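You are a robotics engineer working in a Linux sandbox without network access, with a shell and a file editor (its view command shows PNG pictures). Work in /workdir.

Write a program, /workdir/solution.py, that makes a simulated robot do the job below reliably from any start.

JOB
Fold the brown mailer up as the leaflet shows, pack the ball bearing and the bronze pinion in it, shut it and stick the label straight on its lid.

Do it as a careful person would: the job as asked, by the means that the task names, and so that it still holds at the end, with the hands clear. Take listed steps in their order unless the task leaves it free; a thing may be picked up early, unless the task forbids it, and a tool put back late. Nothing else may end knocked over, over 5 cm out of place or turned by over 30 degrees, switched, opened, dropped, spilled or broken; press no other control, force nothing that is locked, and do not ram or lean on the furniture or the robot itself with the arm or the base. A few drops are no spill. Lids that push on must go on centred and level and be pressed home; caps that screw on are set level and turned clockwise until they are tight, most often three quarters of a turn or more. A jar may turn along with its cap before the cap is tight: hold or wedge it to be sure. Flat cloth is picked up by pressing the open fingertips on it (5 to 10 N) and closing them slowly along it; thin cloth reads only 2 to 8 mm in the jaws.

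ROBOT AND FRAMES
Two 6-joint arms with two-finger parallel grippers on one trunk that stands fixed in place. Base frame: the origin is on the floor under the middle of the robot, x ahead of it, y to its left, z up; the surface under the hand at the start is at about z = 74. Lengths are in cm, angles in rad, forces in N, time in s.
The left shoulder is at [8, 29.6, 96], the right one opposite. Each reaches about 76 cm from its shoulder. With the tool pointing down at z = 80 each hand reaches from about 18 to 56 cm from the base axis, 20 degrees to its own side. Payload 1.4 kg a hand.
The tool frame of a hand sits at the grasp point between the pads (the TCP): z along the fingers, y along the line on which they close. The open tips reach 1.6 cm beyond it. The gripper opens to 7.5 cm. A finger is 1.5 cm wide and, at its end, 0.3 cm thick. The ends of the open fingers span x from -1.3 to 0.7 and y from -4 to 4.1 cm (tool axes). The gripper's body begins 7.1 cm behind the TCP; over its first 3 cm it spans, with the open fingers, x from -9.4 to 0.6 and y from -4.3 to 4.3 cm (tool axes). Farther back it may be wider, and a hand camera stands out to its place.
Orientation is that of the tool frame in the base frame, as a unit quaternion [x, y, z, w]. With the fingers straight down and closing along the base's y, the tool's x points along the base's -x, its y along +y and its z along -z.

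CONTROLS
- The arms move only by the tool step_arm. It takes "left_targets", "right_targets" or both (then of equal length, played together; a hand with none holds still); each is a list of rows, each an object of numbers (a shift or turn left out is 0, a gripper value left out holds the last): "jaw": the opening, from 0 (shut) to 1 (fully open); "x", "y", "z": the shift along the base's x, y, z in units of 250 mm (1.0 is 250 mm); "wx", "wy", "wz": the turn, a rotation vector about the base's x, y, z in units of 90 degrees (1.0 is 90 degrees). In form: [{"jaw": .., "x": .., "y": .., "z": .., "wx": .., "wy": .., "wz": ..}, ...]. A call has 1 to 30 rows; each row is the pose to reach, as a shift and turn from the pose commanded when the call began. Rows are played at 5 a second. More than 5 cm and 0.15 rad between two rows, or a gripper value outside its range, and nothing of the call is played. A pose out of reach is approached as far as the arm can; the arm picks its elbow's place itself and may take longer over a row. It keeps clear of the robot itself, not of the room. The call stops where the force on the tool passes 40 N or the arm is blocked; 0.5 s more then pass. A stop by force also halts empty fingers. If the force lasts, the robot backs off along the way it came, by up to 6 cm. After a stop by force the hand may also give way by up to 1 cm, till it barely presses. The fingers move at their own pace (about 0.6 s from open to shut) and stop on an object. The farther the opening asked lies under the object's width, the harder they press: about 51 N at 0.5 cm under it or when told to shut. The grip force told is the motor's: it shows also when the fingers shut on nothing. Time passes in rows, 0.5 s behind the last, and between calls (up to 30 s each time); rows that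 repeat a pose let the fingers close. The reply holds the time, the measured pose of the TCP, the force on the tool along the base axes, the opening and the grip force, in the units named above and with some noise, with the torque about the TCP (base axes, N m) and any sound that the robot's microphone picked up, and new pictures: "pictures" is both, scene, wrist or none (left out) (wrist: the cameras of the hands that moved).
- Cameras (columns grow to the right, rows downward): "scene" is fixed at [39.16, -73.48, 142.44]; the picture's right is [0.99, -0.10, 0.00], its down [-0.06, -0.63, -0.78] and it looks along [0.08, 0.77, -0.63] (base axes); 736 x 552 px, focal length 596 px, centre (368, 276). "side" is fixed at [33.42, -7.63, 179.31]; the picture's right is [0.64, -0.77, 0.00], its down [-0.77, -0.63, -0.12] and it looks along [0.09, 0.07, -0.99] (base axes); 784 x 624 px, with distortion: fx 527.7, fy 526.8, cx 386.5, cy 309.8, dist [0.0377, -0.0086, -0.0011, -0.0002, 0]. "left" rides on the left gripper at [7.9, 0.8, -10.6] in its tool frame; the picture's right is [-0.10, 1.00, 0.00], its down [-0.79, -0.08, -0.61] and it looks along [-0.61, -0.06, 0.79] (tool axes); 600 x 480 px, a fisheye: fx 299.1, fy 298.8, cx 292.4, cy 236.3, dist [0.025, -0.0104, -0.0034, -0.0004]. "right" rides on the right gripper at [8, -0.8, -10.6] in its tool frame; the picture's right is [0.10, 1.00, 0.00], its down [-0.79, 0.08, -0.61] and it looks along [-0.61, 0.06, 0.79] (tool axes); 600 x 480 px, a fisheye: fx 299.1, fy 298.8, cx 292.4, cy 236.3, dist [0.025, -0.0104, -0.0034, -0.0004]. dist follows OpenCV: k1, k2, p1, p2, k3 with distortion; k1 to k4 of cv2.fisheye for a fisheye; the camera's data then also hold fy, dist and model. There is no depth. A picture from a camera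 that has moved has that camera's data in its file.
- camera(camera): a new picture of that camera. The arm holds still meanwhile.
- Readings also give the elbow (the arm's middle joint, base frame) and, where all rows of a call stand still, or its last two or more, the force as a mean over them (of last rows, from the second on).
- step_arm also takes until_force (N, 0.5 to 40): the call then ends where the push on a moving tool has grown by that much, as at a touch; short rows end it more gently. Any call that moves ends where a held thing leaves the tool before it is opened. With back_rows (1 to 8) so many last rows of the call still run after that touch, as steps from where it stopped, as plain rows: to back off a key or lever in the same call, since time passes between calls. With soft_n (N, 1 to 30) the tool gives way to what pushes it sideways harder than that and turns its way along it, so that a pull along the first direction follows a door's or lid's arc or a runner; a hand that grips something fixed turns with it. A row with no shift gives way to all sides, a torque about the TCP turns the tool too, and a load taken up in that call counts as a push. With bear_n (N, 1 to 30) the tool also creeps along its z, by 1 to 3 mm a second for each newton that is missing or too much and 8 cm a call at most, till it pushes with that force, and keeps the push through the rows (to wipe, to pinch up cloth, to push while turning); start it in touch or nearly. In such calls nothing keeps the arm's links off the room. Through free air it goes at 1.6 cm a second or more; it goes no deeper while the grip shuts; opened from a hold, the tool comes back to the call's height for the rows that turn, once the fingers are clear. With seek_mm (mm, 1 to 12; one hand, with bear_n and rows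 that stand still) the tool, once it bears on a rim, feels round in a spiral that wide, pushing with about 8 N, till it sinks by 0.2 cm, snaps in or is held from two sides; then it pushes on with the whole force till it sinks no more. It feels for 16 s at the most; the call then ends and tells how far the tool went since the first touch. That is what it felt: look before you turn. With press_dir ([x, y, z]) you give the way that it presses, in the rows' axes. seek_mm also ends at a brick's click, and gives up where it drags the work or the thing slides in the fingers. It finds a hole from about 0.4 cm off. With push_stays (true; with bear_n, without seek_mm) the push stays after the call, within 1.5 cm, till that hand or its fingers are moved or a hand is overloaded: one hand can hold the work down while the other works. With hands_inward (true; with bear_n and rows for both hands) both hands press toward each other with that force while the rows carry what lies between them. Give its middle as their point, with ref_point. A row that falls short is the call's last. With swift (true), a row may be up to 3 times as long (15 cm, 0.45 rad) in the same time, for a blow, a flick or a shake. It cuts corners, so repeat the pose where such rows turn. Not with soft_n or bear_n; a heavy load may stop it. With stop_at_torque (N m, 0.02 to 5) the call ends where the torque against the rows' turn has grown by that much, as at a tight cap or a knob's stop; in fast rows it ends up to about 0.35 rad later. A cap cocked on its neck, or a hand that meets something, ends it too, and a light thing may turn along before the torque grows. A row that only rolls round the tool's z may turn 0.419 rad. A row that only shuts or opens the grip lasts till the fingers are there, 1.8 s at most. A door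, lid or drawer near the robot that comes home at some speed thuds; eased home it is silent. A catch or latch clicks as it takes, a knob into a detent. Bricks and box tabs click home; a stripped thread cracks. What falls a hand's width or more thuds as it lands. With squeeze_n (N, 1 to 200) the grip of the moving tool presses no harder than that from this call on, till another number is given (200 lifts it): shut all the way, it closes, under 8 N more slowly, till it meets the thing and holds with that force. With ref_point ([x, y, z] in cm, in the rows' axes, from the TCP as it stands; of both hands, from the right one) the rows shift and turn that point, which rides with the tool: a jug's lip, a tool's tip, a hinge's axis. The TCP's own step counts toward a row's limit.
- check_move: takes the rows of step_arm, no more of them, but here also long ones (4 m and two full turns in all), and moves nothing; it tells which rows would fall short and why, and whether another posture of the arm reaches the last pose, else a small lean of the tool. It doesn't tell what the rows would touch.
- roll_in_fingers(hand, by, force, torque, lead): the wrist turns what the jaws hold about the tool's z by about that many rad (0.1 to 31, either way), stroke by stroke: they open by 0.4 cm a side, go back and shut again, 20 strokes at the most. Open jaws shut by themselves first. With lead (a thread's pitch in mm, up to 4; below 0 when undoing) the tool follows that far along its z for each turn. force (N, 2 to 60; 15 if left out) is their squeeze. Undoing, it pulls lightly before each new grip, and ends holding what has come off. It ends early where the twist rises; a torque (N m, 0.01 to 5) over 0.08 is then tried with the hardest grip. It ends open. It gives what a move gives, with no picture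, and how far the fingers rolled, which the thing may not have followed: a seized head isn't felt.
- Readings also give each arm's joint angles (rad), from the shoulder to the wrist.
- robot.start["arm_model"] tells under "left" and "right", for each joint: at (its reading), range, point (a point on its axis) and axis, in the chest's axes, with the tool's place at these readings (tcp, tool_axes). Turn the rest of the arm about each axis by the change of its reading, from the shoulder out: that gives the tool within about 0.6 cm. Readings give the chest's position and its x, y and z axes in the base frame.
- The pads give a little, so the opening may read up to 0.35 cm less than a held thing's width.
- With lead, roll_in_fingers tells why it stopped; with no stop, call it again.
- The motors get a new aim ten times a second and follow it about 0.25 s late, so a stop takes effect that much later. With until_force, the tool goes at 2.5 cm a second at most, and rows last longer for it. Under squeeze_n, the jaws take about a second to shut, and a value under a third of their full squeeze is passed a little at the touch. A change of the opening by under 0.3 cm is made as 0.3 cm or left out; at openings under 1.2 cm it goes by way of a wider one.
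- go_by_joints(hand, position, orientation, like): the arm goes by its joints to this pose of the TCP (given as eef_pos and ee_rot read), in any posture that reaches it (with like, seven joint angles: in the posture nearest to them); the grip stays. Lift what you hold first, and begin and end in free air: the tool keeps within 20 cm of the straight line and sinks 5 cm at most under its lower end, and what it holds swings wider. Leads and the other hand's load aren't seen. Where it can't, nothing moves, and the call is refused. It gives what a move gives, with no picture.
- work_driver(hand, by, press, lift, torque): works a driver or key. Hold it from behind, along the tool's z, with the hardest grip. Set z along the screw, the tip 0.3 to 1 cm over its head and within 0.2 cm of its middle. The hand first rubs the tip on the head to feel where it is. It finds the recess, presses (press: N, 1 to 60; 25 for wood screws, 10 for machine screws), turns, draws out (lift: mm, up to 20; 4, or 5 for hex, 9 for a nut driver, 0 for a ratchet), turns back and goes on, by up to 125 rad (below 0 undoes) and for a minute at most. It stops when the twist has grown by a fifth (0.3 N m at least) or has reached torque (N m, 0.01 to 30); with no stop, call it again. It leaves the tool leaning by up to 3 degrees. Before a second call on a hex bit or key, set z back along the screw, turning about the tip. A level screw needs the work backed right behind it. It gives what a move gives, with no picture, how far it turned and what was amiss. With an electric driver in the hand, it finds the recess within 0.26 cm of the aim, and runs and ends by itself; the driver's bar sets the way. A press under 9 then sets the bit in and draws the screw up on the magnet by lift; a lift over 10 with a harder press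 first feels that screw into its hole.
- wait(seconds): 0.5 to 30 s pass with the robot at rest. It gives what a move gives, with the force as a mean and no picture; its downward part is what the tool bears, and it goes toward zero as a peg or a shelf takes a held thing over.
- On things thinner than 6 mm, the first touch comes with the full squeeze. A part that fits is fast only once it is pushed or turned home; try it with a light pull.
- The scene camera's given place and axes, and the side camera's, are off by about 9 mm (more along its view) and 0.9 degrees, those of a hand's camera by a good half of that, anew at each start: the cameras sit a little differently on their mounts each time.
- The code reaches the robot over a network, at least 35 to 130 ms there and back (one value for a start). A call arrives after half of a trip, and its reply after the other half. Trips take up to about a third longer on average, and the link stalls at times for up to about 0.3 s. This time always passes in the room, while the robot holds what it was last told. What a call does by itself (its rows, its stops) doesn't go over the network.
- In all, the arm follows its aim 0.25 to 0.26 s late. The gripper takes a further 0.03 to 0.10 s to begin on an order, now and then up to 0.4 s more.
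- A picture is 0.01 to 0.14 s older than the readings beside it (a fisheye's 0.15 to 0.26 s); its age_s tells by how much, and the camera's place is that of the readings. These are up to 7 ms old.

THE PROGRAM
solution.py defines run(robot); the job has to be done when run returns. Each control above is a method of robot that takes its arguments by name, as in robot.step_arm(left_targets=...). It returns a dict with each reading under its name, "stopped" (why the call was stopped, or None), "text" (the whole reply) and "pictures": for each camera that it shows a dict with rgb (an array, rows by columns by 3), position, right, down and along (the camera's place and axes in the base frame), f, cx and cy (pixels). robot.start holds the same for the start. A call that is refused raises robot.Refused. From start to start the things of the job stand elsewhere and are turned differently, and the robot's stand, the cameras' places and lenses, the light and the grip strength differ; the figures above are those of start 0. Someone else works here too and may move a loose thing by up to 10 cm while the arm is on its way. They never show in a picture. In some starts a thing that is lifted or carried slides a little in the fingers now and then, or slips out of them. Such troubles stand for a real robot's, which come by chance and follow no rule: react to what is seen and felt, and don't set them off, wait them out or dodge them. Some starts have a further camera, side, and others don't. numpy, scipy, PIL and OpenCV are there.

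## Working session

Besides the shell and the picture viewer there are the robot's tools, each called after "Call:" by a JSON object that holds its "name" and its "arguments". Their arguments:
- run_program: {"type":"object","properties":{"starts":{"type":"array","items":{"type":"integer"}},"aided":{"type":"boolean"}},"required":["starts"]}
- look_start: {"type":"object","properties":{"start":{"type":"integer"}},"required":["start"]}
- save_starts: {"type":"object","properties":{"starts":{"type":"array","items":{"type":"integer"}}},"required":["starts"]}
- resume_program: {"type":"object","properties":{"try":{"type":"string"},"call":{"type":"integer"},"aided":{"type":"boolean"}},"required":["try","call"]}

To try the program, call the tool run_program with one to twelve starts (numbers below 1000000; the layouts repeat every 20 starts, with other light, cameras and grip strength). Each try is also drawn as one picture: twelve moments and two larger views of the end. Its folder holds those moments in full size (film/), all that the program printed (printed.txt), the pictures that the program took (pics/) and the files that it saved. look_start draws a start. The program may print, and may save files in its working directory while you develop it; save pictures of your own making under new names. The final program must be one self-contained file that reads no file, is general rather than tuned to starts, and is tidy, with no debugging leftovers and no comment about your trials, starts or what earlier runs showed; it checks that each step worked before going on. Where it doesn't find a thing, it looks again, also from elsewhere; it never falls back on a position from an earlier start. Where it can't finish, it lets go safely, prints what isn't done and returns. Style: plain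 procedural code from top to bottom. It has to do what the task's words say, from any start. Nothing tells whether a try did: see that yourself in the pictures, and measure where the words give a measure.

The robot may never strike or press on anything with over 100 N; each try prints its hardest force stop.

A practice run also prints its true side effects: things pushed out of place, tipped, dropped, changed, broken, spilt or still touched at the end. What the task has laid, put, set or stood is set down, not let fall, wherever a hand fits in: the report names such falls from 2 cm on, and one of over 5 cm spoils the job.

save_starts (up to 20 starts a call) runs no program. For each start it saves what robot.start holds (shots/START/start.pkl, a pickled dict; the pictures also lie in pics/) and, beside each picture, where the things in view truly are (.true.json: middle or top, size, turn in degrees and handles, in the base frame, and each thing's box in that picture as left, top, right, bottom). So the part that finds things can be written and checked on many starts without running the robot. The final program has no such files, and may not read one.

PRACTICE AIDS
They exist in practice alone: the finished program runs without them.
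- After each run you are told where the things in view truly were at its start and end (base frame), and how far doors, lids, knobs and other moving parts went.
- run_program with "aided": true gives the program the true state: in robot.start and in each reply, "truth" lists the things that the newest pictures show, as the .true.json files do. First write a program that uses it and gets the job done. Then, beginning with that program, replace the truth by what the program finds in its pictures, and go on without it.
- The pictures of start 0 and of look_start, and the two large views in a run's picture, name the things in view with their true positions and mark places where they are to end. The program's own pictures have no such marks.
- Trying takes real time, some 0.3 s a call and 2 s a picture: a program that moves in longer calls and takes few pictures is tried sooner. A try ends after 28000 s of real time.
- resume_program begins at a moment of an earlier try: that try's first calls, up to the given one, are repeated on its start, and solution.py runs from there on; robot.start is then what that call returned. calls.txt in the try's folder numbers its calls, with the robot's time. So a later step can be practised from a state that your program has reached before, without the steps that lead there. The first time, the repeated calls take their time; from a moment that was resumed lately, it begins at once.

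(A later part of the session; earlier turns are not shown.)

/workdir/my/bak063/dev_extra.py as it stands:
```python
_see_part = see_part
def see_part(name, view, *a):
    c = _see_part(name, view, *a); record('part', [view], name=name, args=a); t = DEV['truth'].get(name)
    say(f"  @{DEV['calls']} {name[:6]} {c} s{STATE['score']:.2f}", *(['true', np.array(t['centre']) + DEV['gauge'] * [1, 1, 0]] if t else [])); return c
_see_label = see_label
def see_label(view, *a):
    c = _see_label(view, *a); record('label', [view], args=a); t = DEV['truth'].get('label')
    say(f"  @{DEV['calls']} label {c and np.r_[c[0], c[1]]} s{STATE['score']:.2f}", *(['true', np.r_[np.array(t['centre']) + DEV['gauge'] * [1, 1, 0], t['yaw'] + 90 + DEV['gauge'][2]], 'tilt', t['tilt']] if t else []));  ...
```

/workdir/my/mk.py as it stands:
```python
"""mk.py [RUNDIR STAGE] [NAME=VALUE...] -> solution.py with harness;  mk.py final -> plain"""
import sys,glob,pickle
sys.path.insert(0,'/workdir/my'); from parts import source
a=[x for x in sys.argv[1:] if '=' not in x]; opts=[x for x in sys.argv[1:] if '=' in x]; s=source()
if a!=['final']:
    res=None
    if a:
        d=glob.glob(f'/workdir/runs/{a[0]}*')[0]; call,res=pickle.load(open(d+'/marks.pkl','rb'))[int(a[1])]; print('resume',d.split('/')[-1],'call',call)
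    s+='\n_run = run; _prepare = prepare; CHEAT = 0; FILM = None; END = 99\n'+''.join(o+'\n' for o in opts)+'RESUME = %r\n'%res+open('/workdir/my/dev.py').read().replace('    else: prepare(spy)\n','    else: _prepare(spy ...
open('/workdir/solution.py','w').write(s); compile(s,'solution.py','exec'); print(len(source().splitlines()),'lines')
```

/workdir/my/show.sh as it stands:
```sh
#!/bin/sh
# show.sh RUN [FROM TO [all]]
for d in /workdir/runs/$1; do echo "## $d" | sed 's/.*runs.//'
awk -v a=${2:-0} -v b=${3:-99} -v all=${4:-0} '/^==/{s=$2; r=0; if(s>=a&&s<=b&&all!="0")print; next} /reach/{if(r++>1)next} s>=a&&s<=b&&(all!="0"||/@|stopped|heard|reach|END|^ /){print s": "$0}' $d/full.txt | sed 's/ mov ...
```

Call:
{"name": "run_program", "arguments": {"starts": [11,16,2,3,4,5], "aided": true}}

```text
start 11: the program ran to its end; ended at 670 s after 443 calls; force stops 0; side effects: none; picture: runs/071_start11/film.png
truly, at the start (base frame, cm): brown mailer middle [45.1, 0.6, 74.1], turned -75.0 degrees; ball bearing middle [45.1, 33.4, 76.0], turned -85.0 degrees; brown mailer inside top [45.5, 0.7, 74.3], turned -75.0 degrees; bronze pinion middle [55.0, 34.2, 76.0], turned -85.0 degrees; label middle [46.7, -30.0, 81.5], turned -78.0 degrees; brown mailer front wall middle [36.5, -1.7, 74.1], turned to 0.0 degrees (shut 90.0, open 0.0); brown mailer right front ear middle [39.6, -12.9, 74.1], turned to -0.0 degrees (shut 90.0, open 0.0); brown mailer right outer wall middle [48.4, -11.4, 74.1], turned to -0.0 degrees (shut 90.0, open 0.0); brown mailer left front ear middle [33.6, 9.5, 74.1], turned to -0.0 degrees (shut 90.0, open 0.0); brown mailer right wall top middle [49.2, -14.6, 74.1], turned to 0.0 degrees (shut 90.0, open 0.0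); brown mailer right inner wall middle [50.1, -17.9, 74.1], turned to 0.0 degrees (shut 90.0, open 0.0); brown mailer left outer wall middle [41.9, 12.6, 74.1], turned to -0.0 degrees (shut 90.0, open 0.0); brown mailer back wall middle [53.8, 2.9, 74.1], turned to -0.0 degrees (shut 90.0, open 0.0); brown mailer right back ear middle [56.7, -8.3, 74.1], turned to 0.0 degrees (shut 90.0, open 0.0); brown mailer left wall top middle [41.0, 15.8, 74.1], turned to 0.0 degrees (shut 90.0, open 0.0); label feeder middle [51.1, -29.0, 77.7], turned -78.0 degrees
truly, at the end (base frame, cm): brown mailer middle [42.3, 0.9, 74.1], turned -77.0 degrees; brown mailer inside top [42.7, 1.0, 74.3], turned -77.0 degrees; label middle [42.3, -1.3, 80.2], turned -78.0 degrees; brown mailer right wall top middle [44.3, -7.9, 80.3], turned to 89.7 degrees (shut 90.0, open 0.0); brown mailer right front ear middle [41.0, -8.6, 77.1], turned to 89.5 degrees (shut 90.0, open 0.0); brown mailer right outer wall middle [44.3, -8.3, 77.2], turned to 89.5 degrees (shut 90.0, open 0.0); brown mailer right inner wall middle [44.2, -7.6, 77.3], turned to 89.6 degrees (shut 90.0, open 0.0); brown mailer right lid wing middle [44.1, -6.9, 77.8], turned to 95.5 degrees (shut 90.0, open 0.0); label feeder middle [51.1, -29.0, 77.7], turned -78.0 degrees; brown mailer lid middle [42.3, 0.9, 80.0], turned to 91.1 degrees (shut 90.0, open 0.0); brown mailer front wall middle [36.5, -0.4, 77.2], turned to 89.2 degrees (shut 90.0, open 0.0); brown mailer tuck flap middle [36.8, -0.4, 77.1], turned to 88.5 degrees (shut 90.0, open 0.0); brown mailer left wall top middle [40.3, 9.7, 80.2], turned to 92.7 degrees (shut 90.0, open 0.0); parts board middle [50.1, 33.7, 74.6], turned -85.0 degrees; brown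 mailer back wall middle [48.0, 2.2, 77.2], turned to 91.2 degrees (shut 90.0, open 0.0); brown mailer left outer wall middle [40.2, 10.0, 77.2], turned to 89.6 degrees (shut 90.0, open 0.0)
truly, parts that move: brown mailer front wall turns from 90 (shut) to 0 (open) degrees: 0 at the start, 0 to 160.8 on the way, 89.2 at the end; brown mailer right front ear turns from 90 (shut) to 0 (open) degrees: -0 at the start, -76.5 to 165.7 on the way, 89.5 at the end; brown mailer right outer wall turns from 90 (shut) to 0 (open) degrees: -0 at the start, -0 to 90.4 on the way, 89.5 at the end; brown mailer left front ear turns from 90 (shut) to 0 (open) degrees: -0 at the start, -76.5 to 163.1 on the way, 89.5 at the end; brown mailer right wall top turns from 90 (shut) to 0 (open) degrees: 0 at the start, -0.3 to 98.3 on the way, 89.7 at the end; brown mailer right inner wall turns from 90 (shut) to 0 (open) degrees: 0 at the start, 0 to 105.7 on the way, 89.6 at the end; brown mailer left outer wall turns from 90 (shut) to 0 (open) degrees: -0 at the start, -0 to 90.4 on the way, 89.6 at the end; brown mailer back wall turns from 90 (shut) to 0 (open) degrees: -0 at the start, -0 to 149.1 on the way, 91.2 at the end

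start 16: the program ran to its end; ended at 677 s after 434 calls; force stops 0; side effects: none; picture: runs/071_start16/film.png
truly, at the start (base frame, cm): brown mailer middle [42.6, 3.3, 74.1], turned -94.0 degrees; ball bearing middle [45.0, 33.8, 76.0], turned -92.0 degrees; brown mailer inside top [43.0, 3.3, 74.3], turned -94.0 degrees; bronze pinion middle [55.0, 33.5, 76.0], turned -92.0 degrees; label middle [47.9, -30.0, 81.5], turned -58.0 degrees; brown mailer right front ear middle [33.0, -7.7, 74.1], turned to -0.0 degrees (shut 90.0, open 0.0); brown mailer front wall middle [33.7, 3.9, 74.1], turned to 0.0 degrees (shut 90.0, open 0.0); brown mailer right outer wall middle [41.8, -9.1, 74.1], turned to -0.0 degrees (shut 90.0, open 0.0); brown mailer right wall top middle [41.6, -12.4, 74.1], turned to 0.0 degrees (shut 90.0, open 0.0); brown mailer right inner wall middle [41.3, -15.8, 74.1], turned to 0.0 degrees (shut 90.0, open 0.0); brown mailer left front ear middle [34.6, 15.5, 74.1], turned to -0.0 degrees (shut 90.0, open 0.0); brown mailer right back ear middle [50.6, -8.9, 74.1], turned to 0.0 degrees (shut 90.0, open 0.0); brown mailer back wall middle [51.6, 2.7, 74.1], turned to -0.0 degrees (shut 90.0, open 0.0); brown mailer left outer wall middle [43.4, 15.7, 74.1], turned to -0.0 degrees (shut 90.0, open 0.0); brown mailer left wall top middle [43.7, 19.1, 74.1], turned to 0.0 degrees (shut 90.0, open 0.0); label feeder middle [51.8, -27.6, 77.7], turned -58.0 degrees
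truly, at the end (base frame, cm): brown mailer middle [43.4, 1.1, 74.1], turned -77.0 degrees; brown mailer inside top [43.7, 1.2, 74.3], turned -77.0 degrees; label middle [43.2, -0.9, 80.2], turned -76.0 degrees; brown mailer right wall top middle [45.4, -7.7, 80.3], turned to 89.6 degrees (shut 90.0, open 0.0); brown mailer right front ear middle [42.2, -8.4, 77.1], turned to 89.5 degrees (shut 90.0, open 0.0); label feeder middle [51.7, -27.7, 77.7], turned -58.0 degrees; brown mailer right outer wall middle [45.5, -8.0, 77.2], turned to 89.5 degrees (shut 90.0, open 0.0); brown mailer right inner wall middle [45.3, -7.3, 77.3], turned to 89.8 degrees (shut 90.0, open 0.0); brown mailer right lid wing middle [45.2, -6.7, 77.8], turned to 95.1 degrees (shut 90.0, open 0.0); brown mailer lid middle [43.4, 1.1, 80.0], turned to 91.1 degrees (shut 90.0, open 0.0); brown mailer front wall middle [37.6, -0.3, 77.2], turned to 89.2 degrees (shut 90.0, open 0.0); brown mailer tuck flap middle [37.9, -0.2, 77.1], turned to 88.5 degrees (shut 90.0, open 0.0); parts board middle [50.0, 33.7, 74.6], turned -92.0 degrees; brown mailer left wall top middle [41.3, 9.9, 80.2], turned to 90.6 degrees (shut 90.0, open 0.0); brown mailer left outer wall middle [41.2, 10.2, 77.2], turned to 89.6 degrees (shut 90.0, open 0.0); brown mailer back wall middle [49.0, 2.4, 77.2], turned to 91.2 degrees (shut 90.0, open 0.0)
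truly, parts that move: brown mailer right front ear turns from 90 (shut) to 0 (open) degrees: -0 at the start, -77.7 to 164.4 on the way, 89.5 at the end; brown mailer front wall turns from 90 (shut) to 0 (open) degrees: 0 at the start, 0 to 161.1 on the way, 89.2 at the end; brown mailer right outer wall turns from 90 (shut) to 0 (open) degrees: -0 at the start, -0.2 to 90.4 on the way, 89.5 at the end; brown mailer right wall top turns from 90 (shut) to 0 (open) degrees: 0 at the start, -0.3 to 98.5 on the way, 89.6 at the end; brown mailer right inner wall turns from 90 (shut) to 0 (open) degrees: 0 at the start, 0 to 105.6 on the way, 89.8 at the end; brown mailer left front ear turns from 90 (shut) to 0 (open) degrees: -0 at the start, -77.7 to 163.5 on the way, 89.5 at the end; brown mailer right back ear turns from 90 (shut) to 0 (open) degrees: 0 at the start, -28 to 166.2 on the way, 89.5 at the end; brown mailer back wall turns from 90 (shut) to 0 (open) degrees: -0 at the start, -0 to 149.6 on the way, 91.2 at the end

start 2: the program ran to its end; ended at 654 s after 433 calls; force stops 0; side effects: none; picture: runs/071_start2/film.png
truly, at the start (base frame, cm): brown mailer middle [43.0, -0.7, 74.1], turned -83.0 degrees; ball bearing middle [45.4, 35.4, 76.0], turned -93.0 degrees; brown mailer inside top [43.4, -0.7, 74.3], turned -83.0 degrees; bronze pinion middle [55.4, 35.0, 76.0], turned -93.0 degrees; label middle [47.3, -33.3, 81.5], turned -70.0 degrees; brown mailer right front ear middle [35.6, -13.3, 74.1], turned to -0.0 degrees (shut 90.0, open 0.0); brown mailer front wall middle [34.1, -1.8, 74.1], turned to 0.0 degrees (shut 90.0, open 0.0); brown mailer right outer wall middle [44.4, -13.0, 74.1], turned to -0.0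 degrees (shut 90.0, open 0.0); brown mailer right wall top middle [44.8, -16.4, 74.1], turned to 0.0 degrees (shut 90.0, open 0.0); brown mailer right inner wall middle [45.2, -19.7, 74.1], turned to 0.0 degrees (shut 90.0, open 0.0); brown mailer left front ear middle [32.9, 9.8, 74.1], turned to -0.0 degrees (shut 90.0, open 0.0); brown mailer right back ear middle [53.1, -11.2, 74.1], turned to 0.0 degrees (shut 90.0, open 0.0); brown mailer back wall middle [51.9, 0.3, 74.1], turned to -0.0 degrees (shut 90.0, open 0.0); brown mailer left outer wall middle [41.5, 11.6, 74.1], turned to -0.0 degrees (shut 90.0, open 0.0); label feeder middle [51.5, -31.7, 77.7], turned -70.0 degrees; brown mailer left wall top middle [41.1, 15.0, 74.1], turned to 0.0 degrees (shut 90.0, open 0.0)
truly, at the end (base frame, cm): brown mailer middle [43.4, 0.8, 74.1], turned -78.0 degrees; brown mailer inside top [43.8, 0.8, 74.3], turned -78.0 degrees; label middle [43.4, -1.4, 80.2], turned -78.0 degrees; brown mailer right wall top middle [45.4, -8.1, 80.3], turned to 89.7 degrees (shut 90.0, open 0.0); brown mailer right front ear middle [42.1, -8.8, 77.1], turned to 89.5 degrees (shut 90.0, open 0.0); brown mailer right outer wall middle [45.4, -8.4, 77.2], turned to 89.5 degrees (shut 90.0, open 0.0); brown mailer right lid wing middle [45.2, -7.2, 77.8], turned to 92.1 degrees (shut 90.0, open 0.0); brown mailer right inner wall middle [45.3, -7.7, 77.3], turned to 89.6 degrees (shut 90.0, open 0.0); label feeder middle [51.5, -31.8, 77.7], turned -69.0 degrees; brown mailer lid middle [43.5, 0.8, 80.0], turned to 91.1 degrees (shut 90.0, open 0.0); brown mailer front wall middle [37.6, -0.5, 77.2], turned to 89.2 degrees (shut 90.0, open 0.0); brown mailer tuck flap middle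 [37.9, -0.4, 77.1], turned to 88.5 degrees (shut 90.0, open 0.0); parts board middle [50.4, 35.2, 74.6], turned -92.0 degrees; brown mailer left wall top middle [41.5, 9.6, 80.2], turned to 93.4 degrees (shut 90.0, open 0.0); brown mailer left outer wall middle [41.4, 9.9, 77.2], turned to 89.6 degrees (shut 90.0, open 0.0); brown mailer back wall middle [49.1, 2.0, 77.2], turned to 91.2 degrees (shut 90.0, open 0.0)
truly, parts that move: brown mailer right front ear turns from 90 (shut) to 0 (open) degrees: -0 at the start, -78.2 to 163.9 on the way, 89.5 at the end; brown mailer front wall turns from 90 (shut) to 0 (open) degrees: 0 at the start, 0 to 161.3 on the way, 89.2 at the end; brown mailer right outer wall turns from 90 (shut) to 0 (open) degrees: -0 at the start, -0.3 to 90.4 on the way, 89.5 at the end; brown mailer right wall top turns from 90 (shut) to 0 (open) degrees: 0 at the start, -0.2 to 98.7 on the way, 89.7 at the end; brown mailer right inner wall turns from 90 (shut) to 0 (open) degrees: 0 at the start, 0 to 106.1 on the way, 89.6 at the end; brown mailer left front ear turns from 90 (shut) to 0 (open) degrees: -0 at the start, -78.2 to 164.3 on the way, 89.5 at the end; brown mailer right back ear turns from 90 (shut) to 0 (open) degrees: 0 at the start, -26.4 to 166.4 on the way, 89.5 at the end; brown mailer back wall turns from 90 (shut) to 0 (open) degrees: -0 at the start, -0 to 148.7 on the way, 91.2 at the end

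start 3: the program ran to its end; ended at 763 s after 583 calls; force stops 1, the hardest at 48 N; side effects: rp label on the floor; rp bearing on the floor; rp pinion on the floor; picture: runs/071_start3/film.png
truly, at the start (base frame, cm): brown mailer middle [43.8, 1.8, 74.1], turned -108.0 degrees; ball bearing middle [46.0, 36.0, 76.0], turned -94.0 degrees; brown mailer inside top [44.2, 1.7, 74.3], turned -108.0 degrees; bronze pinion middle [56.0, 35.4, 76.0], turned -94.0 degrees; label middle [49.0, -29.0, 81.5], turned -105.0 degrees; brown mailer right front ear middle [31.9, -6.5, 74.1], turned to -0.0 degrees (shut 90.0, open 0.0); brown mailer right wall top middle [39.0, -13.2, 74.1], turned to 0.0 degrees (shut 90.0, open 0.0); brown mailer right outer wall middle [40.0, -10.0, 74.1], turned to -0.0 degrees (shut 90.0, open 0.0); brown mailer right inner wall middle [38.0, -16.4, 74.1], turned to 0.0 degrees (shut 90.0, open 0.0); brown mailer front wall middle [35.3, 4.5, 74.1], turned to 0.0 degrees (shut 90.0, open 0.0); brown mailer right back ear middle [48.6, -12.0, 74.1], turned to 0.0 degrees (shut 90.0, open 0.0); brown mailer back wall middle [52.4, -0.9, 74.1], turned to -0.0 degrees (shut 90.0, open 0.0); brown mailer right lid wing middle [57.6, -13.6, 74.1], turned to 0.0 degrees (shut 90.0, open 0.0); brown mailer left front ear middle [39.0, 15.6, 74.1], turned to -0.0 degrees (shut 90.0, open 0.0); label feeder middle [53.3, -30.2, 77.7], turned -105.0 degrees; brown mailer left outer wall middle [47.6, 13.6, 74.1], turned to -0.0 degrees (shut 90.0, open 0.0)
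truly, at the end (base frame, cm): brown mailer middle [13.4, 15.2, 12.4], turned -73.0 degrees; ball bearing middle [18.8, 30.4, 0.8], turned -107.0 degrees; brown mailer inside top [13.4, 15.1, 12.0], turned -73.0 degrees; label middle [21.0, -14.6, 3.2], turned -96.0 degrees; parts board middle [51.0, 35.8, 74.6], turned -93.0 degrees
truly, parts that move: brown mailer right front ear turns from 90 (shut) to 0 (open) degrees: -0 at the start, -78.5 to 163.5 on the way, 89.5 at the end; brown mailer right wall top turns from 90 (shut) to 0 (open) degrees: 0 at the start, -0.2 to 98.7 on the way, 94.9 at the end; brown mailer right outer wall turns from 90 (shut) to 0 (open) degrees: -0 at the start, -0.1 to 90 on the way, 89.6 at the end; brown mailer right inner wall turns from 90 (shut) to 0 (open) degrees: 0 at the start, 0 to 106 on the way, 84.4 at the end; brown mailer front wall turns from 90 (shut) to 0 (open) degrees: 0 at the start, 0 to 161.3 on the way, 89.5 at the end; brown mailer right back ear turns from 90 (shut) to 0 (open) degrees: 0 at the start, -28.4 to 166.5 on the way, 89.5 at the end; brown mailer back wall turns from 90 (shut) to 0 (open) degrees: -0 at the start, -0 to 149.6 on the way, 90.5 at the end; brown mailer right lid wing turns from 90 (shut) to 0 (open) degrees: 0 at the start, 0 to 89.7 on the way, 34.1 at the end
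Could not shut the lid: the lid did not stay folded.
Could not stick the label on: the arm stopped (stopped in row 4 (right hand): the arm was blocked (arm near the robot's body); the commanded pose is now the measured one).
Not done: stick the label on

start 4: the program ran to its end; ended at 669 s after 437 calls; force stops 0; side effects: none; picture: runs/071_start4/film.png
truly, at the start (base frame, cm): brown mailer middle [43.9, 2.4, 74.1], turned -102.0 degrees; ball bearing middle [44.1, 35.2, 76.0], turned -93.0 degrees; brown mailer inside top [44.3, 2.4, 74.3], turned -102.0 degrees; bronze pinion middle [54.1, 34.7, 76.0], turned -93.0 degrees; label middle [47.6, -32.0, 81.5], turned -91.0 degrees; brown mailer right front ear middle [33.0, -7.2, 74.1], turned to -0.0 degrees (shut 90.0, open 0.0); brown mailer left front ear middle [37.7, 15.6, 74.1], turned to -0.0 degrees (shut 90.0, open 0.0); brown mailer right wall top middle [40.8, -13.0, 74.1], turned to 0.0 degrees (shut 90.0, open 0.0); brown mailer right outer wall middle [41.4, -9.7, 74.1], turned to -0.0 degrees (shut 90.0, open 0.0); brown mailer right inner wall middle [40.1, -16.3, 74.1], turned to 0.0 degrees (shut 90.0, open 0.0); brown mailer front wall middle [35.2, 4.2, 74.1], turned to 0.0 degrees (shut 90.0, open 0.0); brown mailer left inner wall middle [47.8, 21.2, 74.1], turned to 0.0 degrees (shut 90.0, open 0.0); brown mailer left wall top middle [47.1, 17.9, 74.1], turned to 0.0 degrees (shut 90.0, open 0.0); brown mailer left outer wall middle [46.4, 14.6, 74.1], turned to -0.0 degrees (shut 90.0, open 0.0); brown mailer right back ear middle [50.2, -10.7, 74.1], turned to 0.0 degrees (shut 90.0, open 0.0); parts board middle [49.1, 34.9, 74.6], turned -93.0 degrees
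truly, at the end (base frame, cm): label middle [42.5, 1.6, 80.2], turned -88.0 degrees; brown mailer right wall top middle [42.8, -5.2, 80.3], turned to 90.1 degrees (shut 90.0, open 0.0); brown mailer right outer wall middle [42.8, -5.5, 77.2], turned to 89.5 degrees (shut 90.0, open 0.0); brown mailer right lid wing middle [42.8, -4.3, 77.8], turned to 91.8 degrees (shut 90.0, open 0.0); brown mailer right inner wall middle [42.8, -4.8, 77.2], turned to 89.3 degrees (shut 90.0, open 0.0); brown mailer left wall top middle [42.7, 12.8, 80.3], turned to 88.6 degrees (shut 90.0, open 0.0); brown mailer lid middle [42.8, 3.8, 80.0], turned to 91.1 degrees (shut 90.0, open 0.0); brown mailer front wall middle [36.8, 3.8, 77.2], turned to 89.2 degrees (shut 90.0, open 0.0); brown mailer tuck flap middle [37.1, 3.8, 77.1], turned to 88.5 degrees (shut 90.0, open 0.0); parts board middle [49.2, 34.8, 74.6], turned -92.0 degrees; brown mailer left outer wall middle [42.7, 13.2, 77.2], turned to 89.5 degrees (shut 90.0, open 0.0); brown mailer left inner wall middle [42.7, 12.4, 77.3], turned to 90.7 degrees (shut 90.0, open 0.0); brown mailer left lid wing middle [42.7, 11.9, 77.8], turned to 92.3 degrees (shut 90.0, open 0.0); label feeder middle [52.1, -32.1, 77.7], turned -91.0 degrees; brown mailer back wall middle [48.6, 3.8, 77.2], turned to 91.2 degrees (shut 90.0, open 0.0)
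truly, parts that move: brown mailer right front ear turns from 90 (shut) to 0 (open) degrees: -0 at the start, -76.8 to 163.1 on the way, 89.5 at the end; brown mailer left front ear turns from 90 (shut) to 0 (open) degrees: -0 at the start, -76.8 to 163.8 on the way, 89.5 at the end; brown mailer right wall top turns from 90 (shut) to 0 (open) degrees: 0 at the start, -0.2 to 98.2 on the way, 90.1 at the end; brown mailer right outer wall turns from 90 (shut) to 0 (open) degrees: -0 at the start, -0.4 to 90.1 on the way, 89.5 at the end; brown mailer right inner wall turns from 90 (shut) to 0 (open) degrees: 0 at the start, 0 to 106 on the way, 89.3 at the end; brown mailer front wall turns from 90 (shut) to 0 (open) degrees: 0 at the start, 0 to 160.9 on the way, 89.2 at the end; brown mailer left inner wall turns from 90 (shut) to 0 (open) degrees: 0 at the start, 0 to 110.3 on the way, 90.7 at the end; brown mailer left wall top turns from 90 (shut) to 0 (open) degrees: 0 at the start, 0 to 96.8 on the way, 88.6 at the end

start 5: the program ran to its end; ended at 649 s after 424 calls; force stops 0; side effects: none; picture: runs/071_start5/film.png
truly, at the start (base frame, cm): brown mailer middle [42.1, 0.1, 74.1], turned -71.0 degrees; ball bearing middle [45.0, 34.5, 76.0], turned -90.0 degrees; brown mailer inside top [42.5, 0.2, 74.3], turned -71.0 degrees; bronze pinion middle [55.0, 34.4, 76.0], turned -90.0 degrees; label middle [48.8, -28.5, 81.5], turned -112.0 degrees; brown mailer front wall middle [33.7, -2.8, 74.1], turned to 0.0 degrees (shut 90.0, open 0.0); brown mailer right front ear middle [37.6, -13.8, 74.1], turned to -0.0 degrees (shut 90.0, open 0.0); brown mailer right outer wall middle [46.2, -11.7, 74.1], turned to -0.0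 degrees (shut 90.0, open 0.0); brown mailer left front ear middle [30.0, 8.2, 74.1], turned to -0.0 degrees (shut 90.0, open 0.0); brown mailer right wall top middle [47.3, -14.9, 74.1], turned to 0.0 degrees (shut 90.0, open 0.0); brown mailer right inner wall middle [48.4, -18.0, 74.1], turned to 0.0 degrees (shut 90.0, open 0.0); brown mailer left outer wall middle [38.1, 11.8, 74.1], turned to -0.0 degrees (shut 90.0, open 0.0); brown mailer back wall middle [50.6, 3.0, 74.1], turned to -0.0 degrees (shut 90.0, open 0.0); brown mailer right back ear middle [54.3, -8.0, 74.1], turned to 0.0 degrees (shut 90.0, open 0.0); brown mailer left wall top middle [37.0, 15.0, 74.1], turned to 0.0 degrees (shut 90.0, open 0.0); brown mailer left back ear middle [46.7, 13.9, 74.1], turned to 0.0 degrees (shut 90.0, open 0.0)
truly, at the end (base frame, cm): brown mailer middle [40.9, 3.6, 74.1], turned -90.0 degrees; label middle [40.5, 1.4, 80.2], turned -90.0 degrees; brown mailer right wall top middle [40.9, -5.5, 80.3], turned to 90.1 degrees (shut 90.0, open 0.0); brown mailer right outer wall middle [40.9, -5.8, 77.2], turned to 89.6 degrees (shut 90.0, open 0.0); brown mailer right lid wing middle [41.0, -4.4, 77.8], turned to 95.4 degrees (shut 90.0, open 0.0); brown mailer right inner wall middle [40.9, -5.1, 77.2], turned to 89.3 degrees (shut 90.0, open 0.0); brown mailer left wall top middle [40.9, 12.6, 80.2], turned to 93.6 degrees (shut 90.0, open 0.0); brown mailer lid middle [41.0, 3.6, 80.0], turned to 91.1 degrees (shut 90.0, open 0.0); brown mailer front wall middle [35.0, 3.6, 77.2], turned to 89.2 degrees (shut 90.0, open 0.0); brown mailer tuck flap middle [35.3, 3.6, 77.1], turned to 88.5 degrees (shut 90.0, open 0.0); brown mailer left outer wall middle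 [40.9, 12.9, 77.2], turned to 89.6 degrees (shut 90.0, open 0.0); brown mailer left inner wall middle [40.9, 12.2, 77.2], turned to 85.8 degrees (shut 90.0, open 0.0); brown mailer left lid wing middle [40.9, 11.5, 77.8], turned to 95.3 degrees (shut 90.0, open 0.0); parts board middle [50.1, 34.4, 74.6], turned -90.0 degrees; label feeder middle [53.0, -30.2, 77.7], turned -113.0 degrees; brown mailer back wall middle [46.8, 3.6, 77.2], turned to 91.2 degrees (shut 90.0, open 0.0)
truly, parts that move: brown mailer front wall turns from 90 (shut) to 0 (open) degrees: 0 at the start, 0 to 161.4 on the way, 89.2 at the end; brown mailer right front ear turns from 90 (shut) to 0 (open) degrees: -0 at the start, -78.6 to 167.4 on the way, 89.5 at the end; brown mailer right outer wall turns from 90 (shut) to 0 (open) degrees: -0 at the start, -0.1 to 90.4 on the way, 89.6 at the end; brown mailer left front ear turns from 90 (shut) to 0 (open) degrees: -0 at the start, -78.6 to 163.4 on the way, 89.5 at the end; brown mailer right wall top turns from 90 (shut) to 0 (open) degrees: 0 at the start, -0.3 to 98.8 on the way, 90.1 at the end; brown mailer right inner wall turns from 90 (shut) to 0 (open) degrees: 0 at the start, 0 to 106.9 on the way, 89.3 at the end; brown mailer left outer wall turns from 90 (shut) to 0 (open) degrees: -0 at the start, -0 to 90.3 on the way, 89.6 at the end; brown mailer back wall turns from 90 (shut) to 0 (open) degrees: -0 at the start, -0 to 150 on the way, 91.2 at the end
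```

```bash
cd /workdir/my; sh show.sh 071_start3 9 17 | cut -c1-200 | head -70
```

```text
071_start3
9: @277 box [38.2 10.7 0.3] n442 ERR [-0.1 -0. 0.2] [38.3 10.7 0.1] t0 rfe=90 rwt=74 row=90 riw=106 rbe=90 | 
9: 280 r F[0 1 0] w0.95 g3 heard: click, click
9: @291 box [38.2 10.6 0.4] n440 ERR [-0.1 -0.1 -0.7] [38.3 10.6 1.1] t0 rwt=90 riw=89 FR=89 | 
9: @301 box [40.7 3.3 -0.6] n741 ERR [ 0. -0.1 0.3] [40.7 3.3 -0.9] t0 | 
10: @303 ball b None s0.10 true [45.8 35.7 76. ]
10: @305 ball b [45.6 35.7 76. ] s0.95 true [45.8 35.7 76. ]
10: @309 box [40.7 3.3 -0.5] n690 ERR [ 0. -0. 0.3] [40.7 3.3 -0.9] t0 | 
10: @311 ball b [45.5 35.7 76. ] s0.90 true [45.8 35.7 76. ]
10: @323 ball b [41.8 5.9 76. ] s0.88 true [42.6 6. 75.1]
10: @327 box [40.7 3.3 -0.6] n640 ERR [-0.1 -0. 0.3] [40.8 3.3 -0.9] t0 | 
11: @329 bronze None s0.12 true [55.8 35.1 76. ]
11: @331 bronze [55.6 35. 76. ] s0.94 true [55.8 35.1 76. ]
11: @335 box [40.7 3.3 -0.5] n690 ERR [-0.1 -0. 0.3] [40.8 3.3 -0.9] t0 | 
11: @337 bronze [55.6 35. 76. ] s0.87 true [55.8 35.1 76. ]
11: @349 bronze [38.2 1.8 76. ] s0.70 true [38.8 1.7 75.1]
11: @353 box [40.7 3.3 -0.6] n631 ERR [ 0. -0. 0.3] [40.7 3.3 -0.9] t0 | 
12: @362 box [41. 3.2 -0.3] n614 ERR [-0. 0. -0.4] [41. 3.2 0.1] t0 BA=91 rw=42 lw=41 | 
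12: gains lw[-66 -53 -32 -14] rw[-52 -47 -27 -11]
13: @371 box [38.4 3.8 3.1] n714 ERR [ 0. -0. -0.1] [38.4 3.8 3.1] t0 rw=45 lw=44 | lw:88/44 rw:91/45
13: gains lw[5 7 5 2] rw[2 3 1 1]
14: @381 box [38.3 3.9 3.1] n792 ERR [-0. -0. 0.] [38.4 3.9 3.1] t0 LI=-5 TU=72 | LI:-6/-5 lw:92/44 rw:92/44
14: gains TU[-78 -59 -33 -7]
15: 386 l F[0 1 2] w6.33 g0 stopped: stopped in row 2 (left hand): the held thing left the tool; the commanded pose is now the measured one
15: @394 box [32.7 4.6 10.4] n430 ERR [ 0. -0. -0.7] [32.7 4.6 11.1] t0 rwt=95 riw=84 rw=34 liw=86 lwt=94 lw=34 LI=6 TU=86 | rwt:90/95 riw:89/84 LI:91/6 lw:93/34 rw:93/34
15: gains LI[137 151 -15 -17]
15: FAILED RuntimeError('the lid did not stay folded')
15: @402 box [32.7 4.6 10.4] n574 ERR [-0. -0.1 -0.7] [32.7 4.6 11.1] t0 | rwt:90/95 riw:89/84 LI:6/6 lw:95/34 rw:92/34
15: 410 l F[ 0 -1 -2] w6.84 g0 heard: thud, thud, thud
15: @414 box [21.4 -0.7 0.2] n75 ERR [ 12.7 -20.2 -27. ] [ 8.7 19.5 27.1] t118 LI=16 TU=100 | BA:114/90 lwt:90/94 liw:89/85 rwt:90/95 riw:89/84 LI:90/16 lw:93/34 rw:93/34
15: gains LI[11 5 0 -1]
16: @417 label [ 48.8 -29.3 81.5 -15. ] s0.90 true [ 48.8 -29.3 81.5 -14.9] tilt 0
16: @419 label [ 48.9 -29.3 81.5 -15.4] s0.83 true [ 48.8 -29.3 81.5 -14.9] tilt 0
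17: 424 l F[-2 3 0] w7.44 g0 r F[ 2 -1 0] w0.03 g51 right hand out of reach: row 15 (row 15: the arm would meet the robot's body; short by 1.2 cm and 0.0 rad)
17: 425 l F[-1 1 -2] w7.44 g0 r F[ 2 -3 1] w0.03 g51 right hand out of reach: row 1 (row 1: the arm would meet the robot's body; short by 3.2 cm and 0.017 rad)
17: @430 box [18.7 -5.2 -0. ] n65 ERR [ 5.5 -20.1 -17.2] [13.2 14.9 17.1] t107 | lwt:90/94 liw:89/85 rwt:90/95 riw:89/84 LI:89/16 lw:93/34 rw:93/34 TU:88/100
17: @430 held [ 3.1 -0. 0.4] s1.46 tip [19.1 -3.2 88.9] az 0.2 true [21.6 -3.2 87.3 0.1] tilt 32
17: 569 l F[ 3 -8 -6] w1.08 g0 stopped: stopped in row 3 (right hand): the force on the tool passed its limit at 48 N (the readings are from after the stop); the commande
17: 570 l F[0 1 0] w1.1 g0 r F[0 0 0] w2.29 g0 stopped: stopped in row 4 (right hand): the arm was blocked (arm near the robot's body); the commanded pose is now the meas
17: FAILED RuntimeError("the arm stopped (stopped in row 4 (right hand): the arm was blocked (arm near the robot's body); the commanded pose is now the measured one)")
17: @583 box [18.6 -7.8 -0. ] n67 ERR [ 5.4 -22.7 -17.2] [13.2 14.9 17.1] t107 | lwt:90/94 liw:89/85 rwt:90/95 riw:89/84 LI:89/16 lw:93/34 rw:93/34 TU:88/100
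17: END [13.2 14.9 17.1] t107 
```

View /workdir/runs/071_start3/film.png

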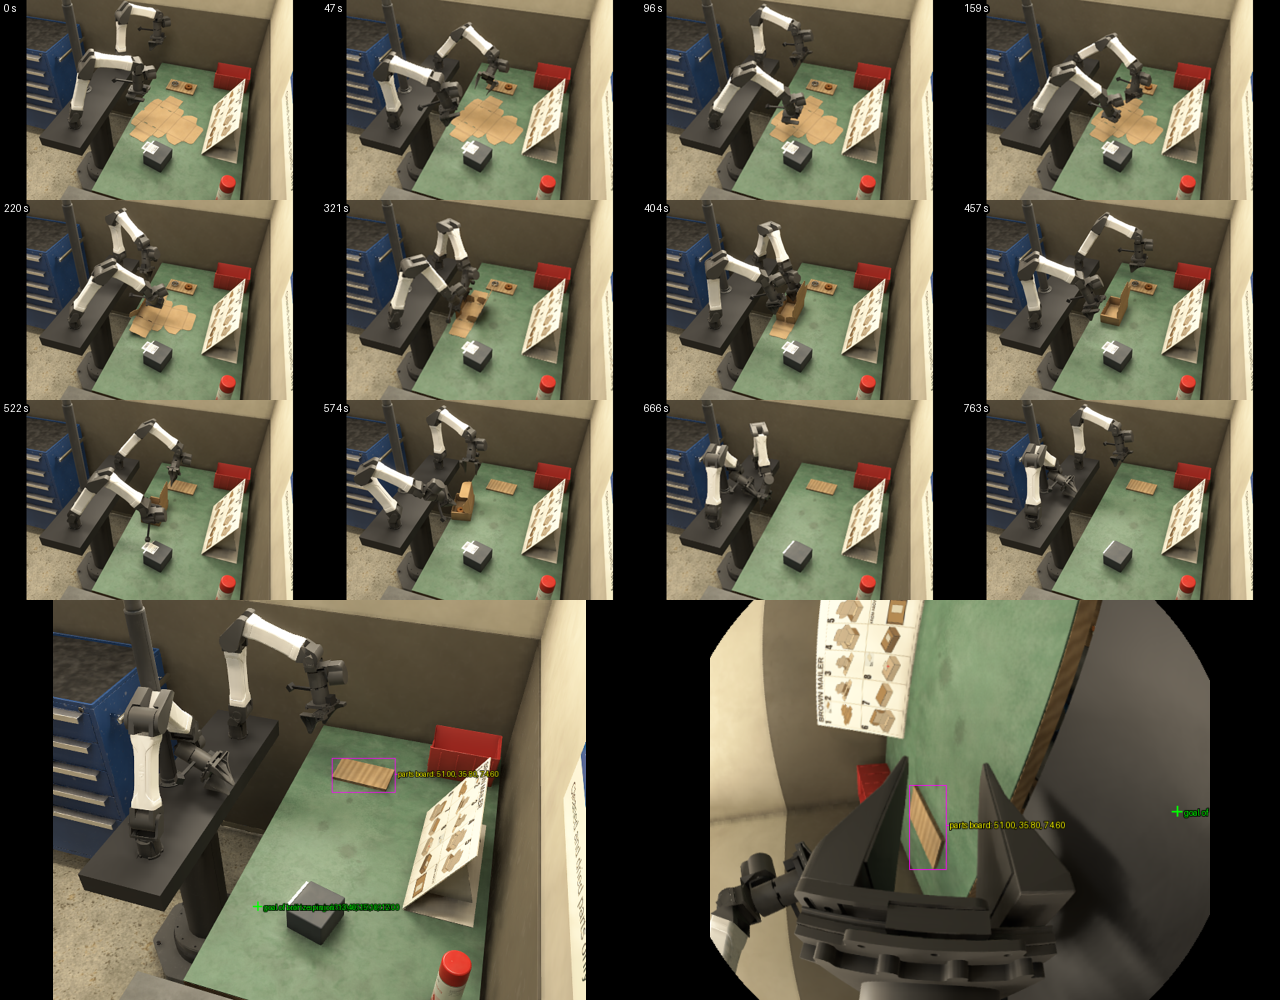

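```bash
cd /workdir/my; sh show.sh '071_*' 12 15 | cut -c1-150; sh show.sh '064_*' 12 13 | cut -c1-150; sh show.sh 071_start3 13 13 all;  sh show.sh 071_start4 13 13 all
```

```text
071_start11
12: @363 box [41.5 3.6 1.6] n512 ERR [-0.1 -0.1 -0.5] [41.5 3.6 2.1] t0 BA=90 lw=40 rw=43 | 
12: gains lw[-76 -62 -38 -14] rw[-33 -34 -31 -16]
13: 366 l F[-1 1 2] w0.62 g8 r F[ 0 -2 0] w0.5 g51 stopped: stopped in row 5 (right hand): the held thing left the tool; the commanded pose is now the
13: @373 box [41.6 3.7 1. ] n670 ERR [ 0.1 -0. -0.1] [41.5 3.7 1.1] t0 lw=95 rw=96 | 
13: gains lw[-25 -16 -9 -4] rw[-16 -10 -4 0]
14: @383 box [41.5 3.7 1.1] n608 ERR [-0.1 0. 0. ] [41.5 3.7 1.1] t0 lwt=93 liw=86 LI=-3 TU=71 | lwt:88/93 LI:-3/-3
14: gains TU[-60 -16 -15 -8]
15: @395 box [41.8 3.7 0.6] n796 ERR [-0.1 -0.1 0.5] [41.9 3.7 0.1] t0 LI=91 TU=88 | lwt:89/93 LI:88/91
15: gains LI[-251 -40 -54 -43]
071_start16
12: @354 box [41.3 3.5 0.8] n459 ERR [-0. 0. -0.4] [41.3 3.4 1.2] t0 BA=90 lw=41 rw=41 | 
12: gains lw[-58 -48 -31 -12] rw[-40 -41 -31 -13]
13: 357 l F[-1 2 1] w0.51 g52 r F[ 1 -2 3] w0.53 g50 stopped: stopped in row 5 (right hand): the held thing left the tool; the commanded pose is now t
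13: @364 box [41.4 3.4 0.7] n575 ERR [ 0. -0. -0.5] [41.4 3.4 1.2] t0 lw=96 rw=96 | 
13: gains lw[-16 -10 -6 -1] rw[-18 -12 -7 -2]
14: @374 box [41.3 3.4 1. ] n607 ERR [-0.1 -0. -0.2] [41.4 3.4 1.2] t0 LI=-6 TU=72 | LI:-6/-6 TU:64/72
14: gains TU[-56 -22 -11 -3]
15: @386 box [41.9 3.4 -0.2] n729 ERR [-0.1 -0. -0.4] [41.9 3.4 0.2] t0 LI=91 TU=88 | LI:89/91
15: gains LI[-262 -52 -64 -42]
071_start2
12: @354 box [41.3 3.5 0.8] n503 ERR [-0. -0. 0.1] [41.3 3.5 0.7] t0 lw=40 rw=42 | 
12: gains lw[-59 -51 -31 -12] rw[-51 -52 -35 -15]
13: @363 box [41.4 3.5 0.7] n646 ERR [ 0. -0. 0.] [41.4 3.5 0.7] t0 BA=90 lw=93 rw=92 | 
13: gains lw[-19 -13 -7 -2] rw[-19 -13 -8 -2]
14: @373 box [41.3 3.6 1. ] n606 ERR [0. 0. 0.2] [41.3 3.6 0.7] t0 lwt=94 liw=86 LI=-4 TU=71 | lwt:89/94 LI:-6/-4 lw:97/92
14: gains TU[-70 -29 -17 -8]
15: @385 box [41.4 3.5 0.6] n759 ERR [-0. -0. -0.1] [41.5 3.6 0.7] t0 LI=91 TU=88 | LI:86/91
15: gains LI[-243 -59 -87 -62]
071_start3
12: @362 box [41. 3.2 -0.3] n614 ERR [-0. 0. -0.4] [41. 3.2 0.1] t0 BA=91 rw=42 lw=41 | 
12: gains lw[-66 -53 -32 -14] rw[-52 -47 -27 -11]
13: @371 box [38.4 3.8 3.1] n714 ERR [ 0. -0. -0.1] [38.4 3.8 3.1] t0 rw=45 lw=44 | lw:88/44 rw:91/45
13: gains lw[5 7 5 2] rw[2 3 1 1]
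14: @381 box [38.3 3.9 3.1] n792 ERR [-0. -0. 0.] [38.4 3.9 3.1] t0 LI=-5 TU=72 | LI:-6/-5 lw:92/44 rw:92/44
14: gains TU[-78 -59 -33 -7]
15: 386 l F[0 1 2] w6.33 g0 stopped: stopped in row 2 (left hand): the held thing left the tool; the commanded pose is now the measured one
15: @394 box [32.7 4.6 10.4] n430 ERR [ 0. -0. -0.7] [32.7 4.6 11.1] t0 rwt=95 riw=84 rw=34 liw=86 lwt=94 lw=34 LI=6 TU=86 | rwt:90/95 riw:89/84 LI:91
15: gains LI[137 151 -15 -17]
15: FAILED RuntimeError('the lid did not stay folded')
15: @402 box [32.7 4.6 10.4] n574 ERR [-0. -0.1 -0.7] [32.7 4.6 11.1] t0 | rwt:90/95 riw:89/84 LI:6/6 lw:95/34 rw:92/34
15: 410 l F[ 0 -1 -2] w6.84 g0 heard: thud, thud, thud
15: @414 box [21.4 -0.7 0.2] n75 ERR [ 12.7 -20.2 -27. ] [ 8.7 19.5 27.1] t118 LI=16 TU=100 | BA:114/90 lwt:90/94 liw:89/85 rwt:90/95 riw:89/84 LI:90/
15: gains LI[11 5 0 -1]
071_start4
12: @369 box [41.3 3.4 0.6] n508 ERR [-0.1 -0.1 -0.5] [41.4 3.5 1.1] t0 BA=90 lw=41 rw=41 | 
12: gains lw[-60 -54 -37 -18] rw[-38 -40 -29 -12]
13: @378 box [41.4 3.5 0.6] n647 ERR [ 0.1 -0.1 -0.5] [41.4 3.6 1.1] t0 lw=92 rw=92 | 
13: gains lw[-25 -15 -6 0] rw[-16 -11 -7 -2]
14: @388 box [41.4 3.6 0.8] n613 ERR [-0. -0. -0.4] [41.4 3.7 1.1] t0 LI=-8 TU=73 | LI:-8/-8 TU:68/73
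14: gains TU[-73 -31 -15 -4]
15: @400 box [41.7 3.7 -0.2] n768 ERR [-0.1 -0.1 -0.3] [41.8 3.8 0.1] t0 LI=91 TU=88 | LI:85/91
15: gains LI[-225 -94 -95 -54]
071_start5
12: @355 box [41.1 3.6 1.1] n496 ERR [-0.1 -0. -0.2] [41.2 3.7 1.3] t0 BA=91 lw=42 rw=43 | 
12: gains lw[-65 -55 -35 -15] rw[-46 -46 -36 -20]
13: 358 l F[0 2 2] w0.55 g42 r F[ 0 -1 1] w0.53 g42 stopped: stopped in row 5 (right hand): the held thing left the tool; the commanded pose is now th
13: @365 box [41.3 3.7 1. ] n697 ERR [ 0. -0. -0.3] [41.3 3.7 1.3] t0 lw=96 rw=96 | 
13: gains lw[-30 -24 -16 -8] rw[-20 -13 -6 -1]
14: @375 box [41.2 3.7 1.1] n663 ERR [-0.1 0. -0.2] [41.3 3.7 1.3] t0 lwt=94 liw=86 LI=-7 TU=73 | lwt:89/94 LI:-7/-7
14: gains TU[-96 -54 -22 -6]
15: @387 box [41.4 3.7 0.4] n849 ERR [-0. 0. 0.1] [41.5 3.7 0.3] t0 LI=91 TU=88 | lwt:89/94 LI:86/91
15: gains LI[-275 -124 -113 -61]
064_start11
064_start13
12: @365 box [41.3 3.5 1.1] n570 ERR [-0.1 0. -0.1] [41.4 3.4 1.2] t0 BA=90 lw=41 rw=44 | liw:89/94
12: gains lw[-64 -50 -31 -13] rw[-41 -43 -36 -19]
13: 368 l F[0 1 1] w0.6 g5 r F[-1 -2 0] w0.53 g59 stopped: stopped in row 6 (right hand): the held thing left the tool; the commanded pose is now the 
13: @375 box [41.5 3.5 0.4] n728 ERR [-0. 0. -0.8] [41.5 3.4 1.2] t0 lw=96 rw=96 | liw:89/94
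13: gains lw[-15 -10 -5 -1] rw[-16 -11 -8 -3]
064_start16
064_start7
12: @375 box [41.1 3.4 -0.5] n484 ERR [-0. -0.1 -0.4] [41.1 3.4 -0.1] t0 lw=41 rw=40 | 
12: gains lw[-53 -49 -33 -14] rw[-53 -49 -33 -14]
13: 378 l F[0 2 3] w0.53 g51 r F[ 0 -2 1] w0.53 g51 stopped: stopped in row 6 (left hand): the held thing left the tool; the commanded pose is now the
13: @385 box [41.3 3.4 -0.3] n561 ERR [ 0.1 -0. -0.2] [41.2 3.4 -0.1] t0 lw=96 rw=96 | 
13: gains lw[-14 -8 -4 0] rw[-16 -12 -8 -3]
071_start3
== 13 fold the wings @ 362
13: 363 l F[ 4 3 -1] w4.19 g0 r F[ 4 -2 0] w4.24 g0
13: 364 l F[-3 0 0] w2.78 g0 r F[-2 -1 0] w2.76 g0
13: 365 l F[-2 0 0] w0.44 g0 r F[-3 0 0] w0.53 g0
13: 366 l F[-3 -1 0] w3.94 g0 r F[ 1 0 -1] w3.91 g0
13: 367 l F[1 1 0] w0.0 g39 r F[ 3 -1 0] w0.0 g38
13: @371 box [38.4 3.8 3.1] n714 ERR [ 0. -0. -0.1] [38.4 3.8 3.1] t0 rw=45 lw=44 | lw:88/44 rw:91/45
13: gains lw[5 7 5 2] rw[2 3 1 1]
071_start4
== 13 fold the wings @ 369
13: 370 l F[3 3 0] w4.19 g1 r F[ 1 -2 -1] w4.2 g0
13: 371 l F[-4 1 1] w2.83 g0 r F[-4 -3 0] w2.82 g1
13: 372 l F[-3 2 1] w0.62 g7 r F[-2 -3 2] w0.57 g9
13: 373 l F[-2 -1 0] w3.89 g0 r F[ 1 1 -1] w3.91 g0
13: 374 l F[ 2 0 -1] w0.0 g41 r F[4 0 0] w0.0 g41
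13: @378 box [41.4 3.5 0.6] n647 ERR [ 0.1 -0.1 -0.5] [41.4 3.6 1.1] t0 lw=92 rw=92 | 
13: gains lw[-25 -15 -6 0] rw[-16 -11 -7 -2]
```

```bash
cd /workdir/my; python3 mk.py 071_start3 13 END=14 'FILM=(13,13,3,"both")'
```

```text
resume 071_start3 call 362
1342 lines
```

Call:
{"name": "resume_program", "arguments": {"try": "071_start3", "call": 362, "aided": true}}

```text
start 3: the program ran to its end; ended at 540 s after 17 calls; force stops 0; side effects: none; picture: runs/072_start3/film.png
truly, at the start (base frame, cm): brown mailer middle [43.8, 1.8, 74.1], turned -108.0 degrees; ball bearing middle [46.0, 36.0, 76.0], turned -94.0 degrees; brown mailer inside top [44.2, 1.7, 74.3], turned -108.0 degrees; bronze pinion middle [56.0, 35.4, 76.0], turned -94.0 degrees; label middle [49.0, -29.0, 81.5], turned -105.0 degrees; brown mailer right front ear middle [31.9, -6.5, 74.1], turned to -0.0 degrees (shut 90.0, open 0.0); brown mailer right wall top middle [39.0, -13.2, 74.1], turned to 0.0 degrees (shut 90.0, open 0.0); brown mailer right outer wall middle [40.0, -10.0, 74.1], turned to -0.0 degrees (shut 90.0, open 0.0); brown mailer right inner wall middle [38.0, -16.4, 74.1], turned to 0.0 degrees (shut 90.0, open 0.0); brown mailer front wall middle [35.3, 4.5, 74.1], turned to 0.0 degrees (shut 90.0, open 0.0); brown mailer right back ear middle [48.6, -12.0, 74.1], turned to 0.0 degrees (shut 90.0, open 0.0); brown mailer back wall middle [52.4, -0.9, 74.1], turned to -0.0 degrees (shut 90.0, open 0.0); brown mailer right lid wing middle [57.6, -13.6, 74.1], turned to 0.0 degrees (shut 90.0, open 0.0); brown mailer left front ear middle [39.0, 15.6, 74.1], turned to -0.0 degrees (shut 90.0, open 0.0); label feeder middle [53.3, -30.2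, 77.7], turned -105.0 degrees; brown mailer left outer wall middle [47.6, 13.6, 74.1], turned to -0.0 degrees (shut 90.0, open 0.0)
truly, at the end (base frame, cm): brown mailer middle [41.4, 4.4, 74.1], turned -89.0 degrees; ball bearing middle [43.0, 7.2, 75.1], turned -102.0 degrees; brown mailer inside top [41.8, 4.4, 74.3], turned -89.0 degrees; bronze pinion middle [39.3, 2.7, 75.1], turned -99.0 degrees; label middle [49.0, -29.0, 81.5], turned -105.0 degrees; brown mailer left lid wing middle [45.2, 12.5, 86.2], turned to 94.3 degrees (shut 90.0, open 0.0); brown mailer right lid wing middle [45.4, -3.7, 86.2], turned to 91.8 degrees (shut 90.0, open 0.0); brown mailer left wall top middle [41.3, 13.4, 80.3], turned to 89.5 degrees (shut 90.0, open 0.0); brown mailer right wall top middle [41.6, -4.6, 80.3], turned to 90.0 degrees (shut 90.0, open 0.0); brown mailer left outer wall middle [41.3, 13.8, 77.2], turned to 89.5 degrees (shut 90.0, open 0.0); brown mailer left inner wall middle [41.3, 13.1, 77.3], turned to 89.8 degrees (shut 90.0, open 0.0); brown mailer right outer wall middle [41.6, -4.9, 77.2], turned to 89.5 degrees (shut 90.0, open 0.0); brown mailer tuck flap middle [47.7, 4.5, 94.4], turned to -0.0 degrees (shut 90.0, open 0.0); brown mailer right inner wall middle [41.6, -4.2, 77.3], turned to 89.4 degrees (shut 90.0, open 0.0); brown mailer right front ear middle [38.3, -4.6, 77.1], turned to 89.5 degrees (shut 90.0, open 0.0); brown mailer lid middle [47.5, 4.5, 86.0], turned to -1.5 degrees (shut 90.0, open 0.0)
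truly, parts that move: brown mailer right front ear turns from 90 (shut) to 0 (open) degrees: -0 at the start, -78.5 to 163.5 on the way, 89.5 at the end; brown mailer right wall top turns from 90 (shut) to 0 (open) degrees: 0 at the start, -0.2 to 98.7 on the way, 90 at the end; brown mailer right outer wall turns from 90 (shut) to 0 (open) degrees: -0 at the start, -0.1 to 90 on the way, 89.5 at the end; brown mailer right inner wall turns from 90 (shut) to 0 (open) degrees: 0 at the start, 0 to 106 on the way, 89.4 at the end; brown mailer front wall turns from 90 (shut) to 0 (open) degrees: 0 at the start, 0 to 161.3 on the way, 89.2 at the end; brown mailer right back ear turns from 90 (shut) to 0 (open) degrees: 0 at the start, -28.4 to 166.5 on the way, 89.5 at the end; brown mailer back wall turns from 90 (shut) to 0 (open) degrees: -0 at the start, -0 to 149.6 on the way, 89.2 at the end; brown mailer right lid wing turns from 90 (shut) to 0 (open) degrees: 0 at the start, 0 to 168.3 on the way, 91.8 at the end
```

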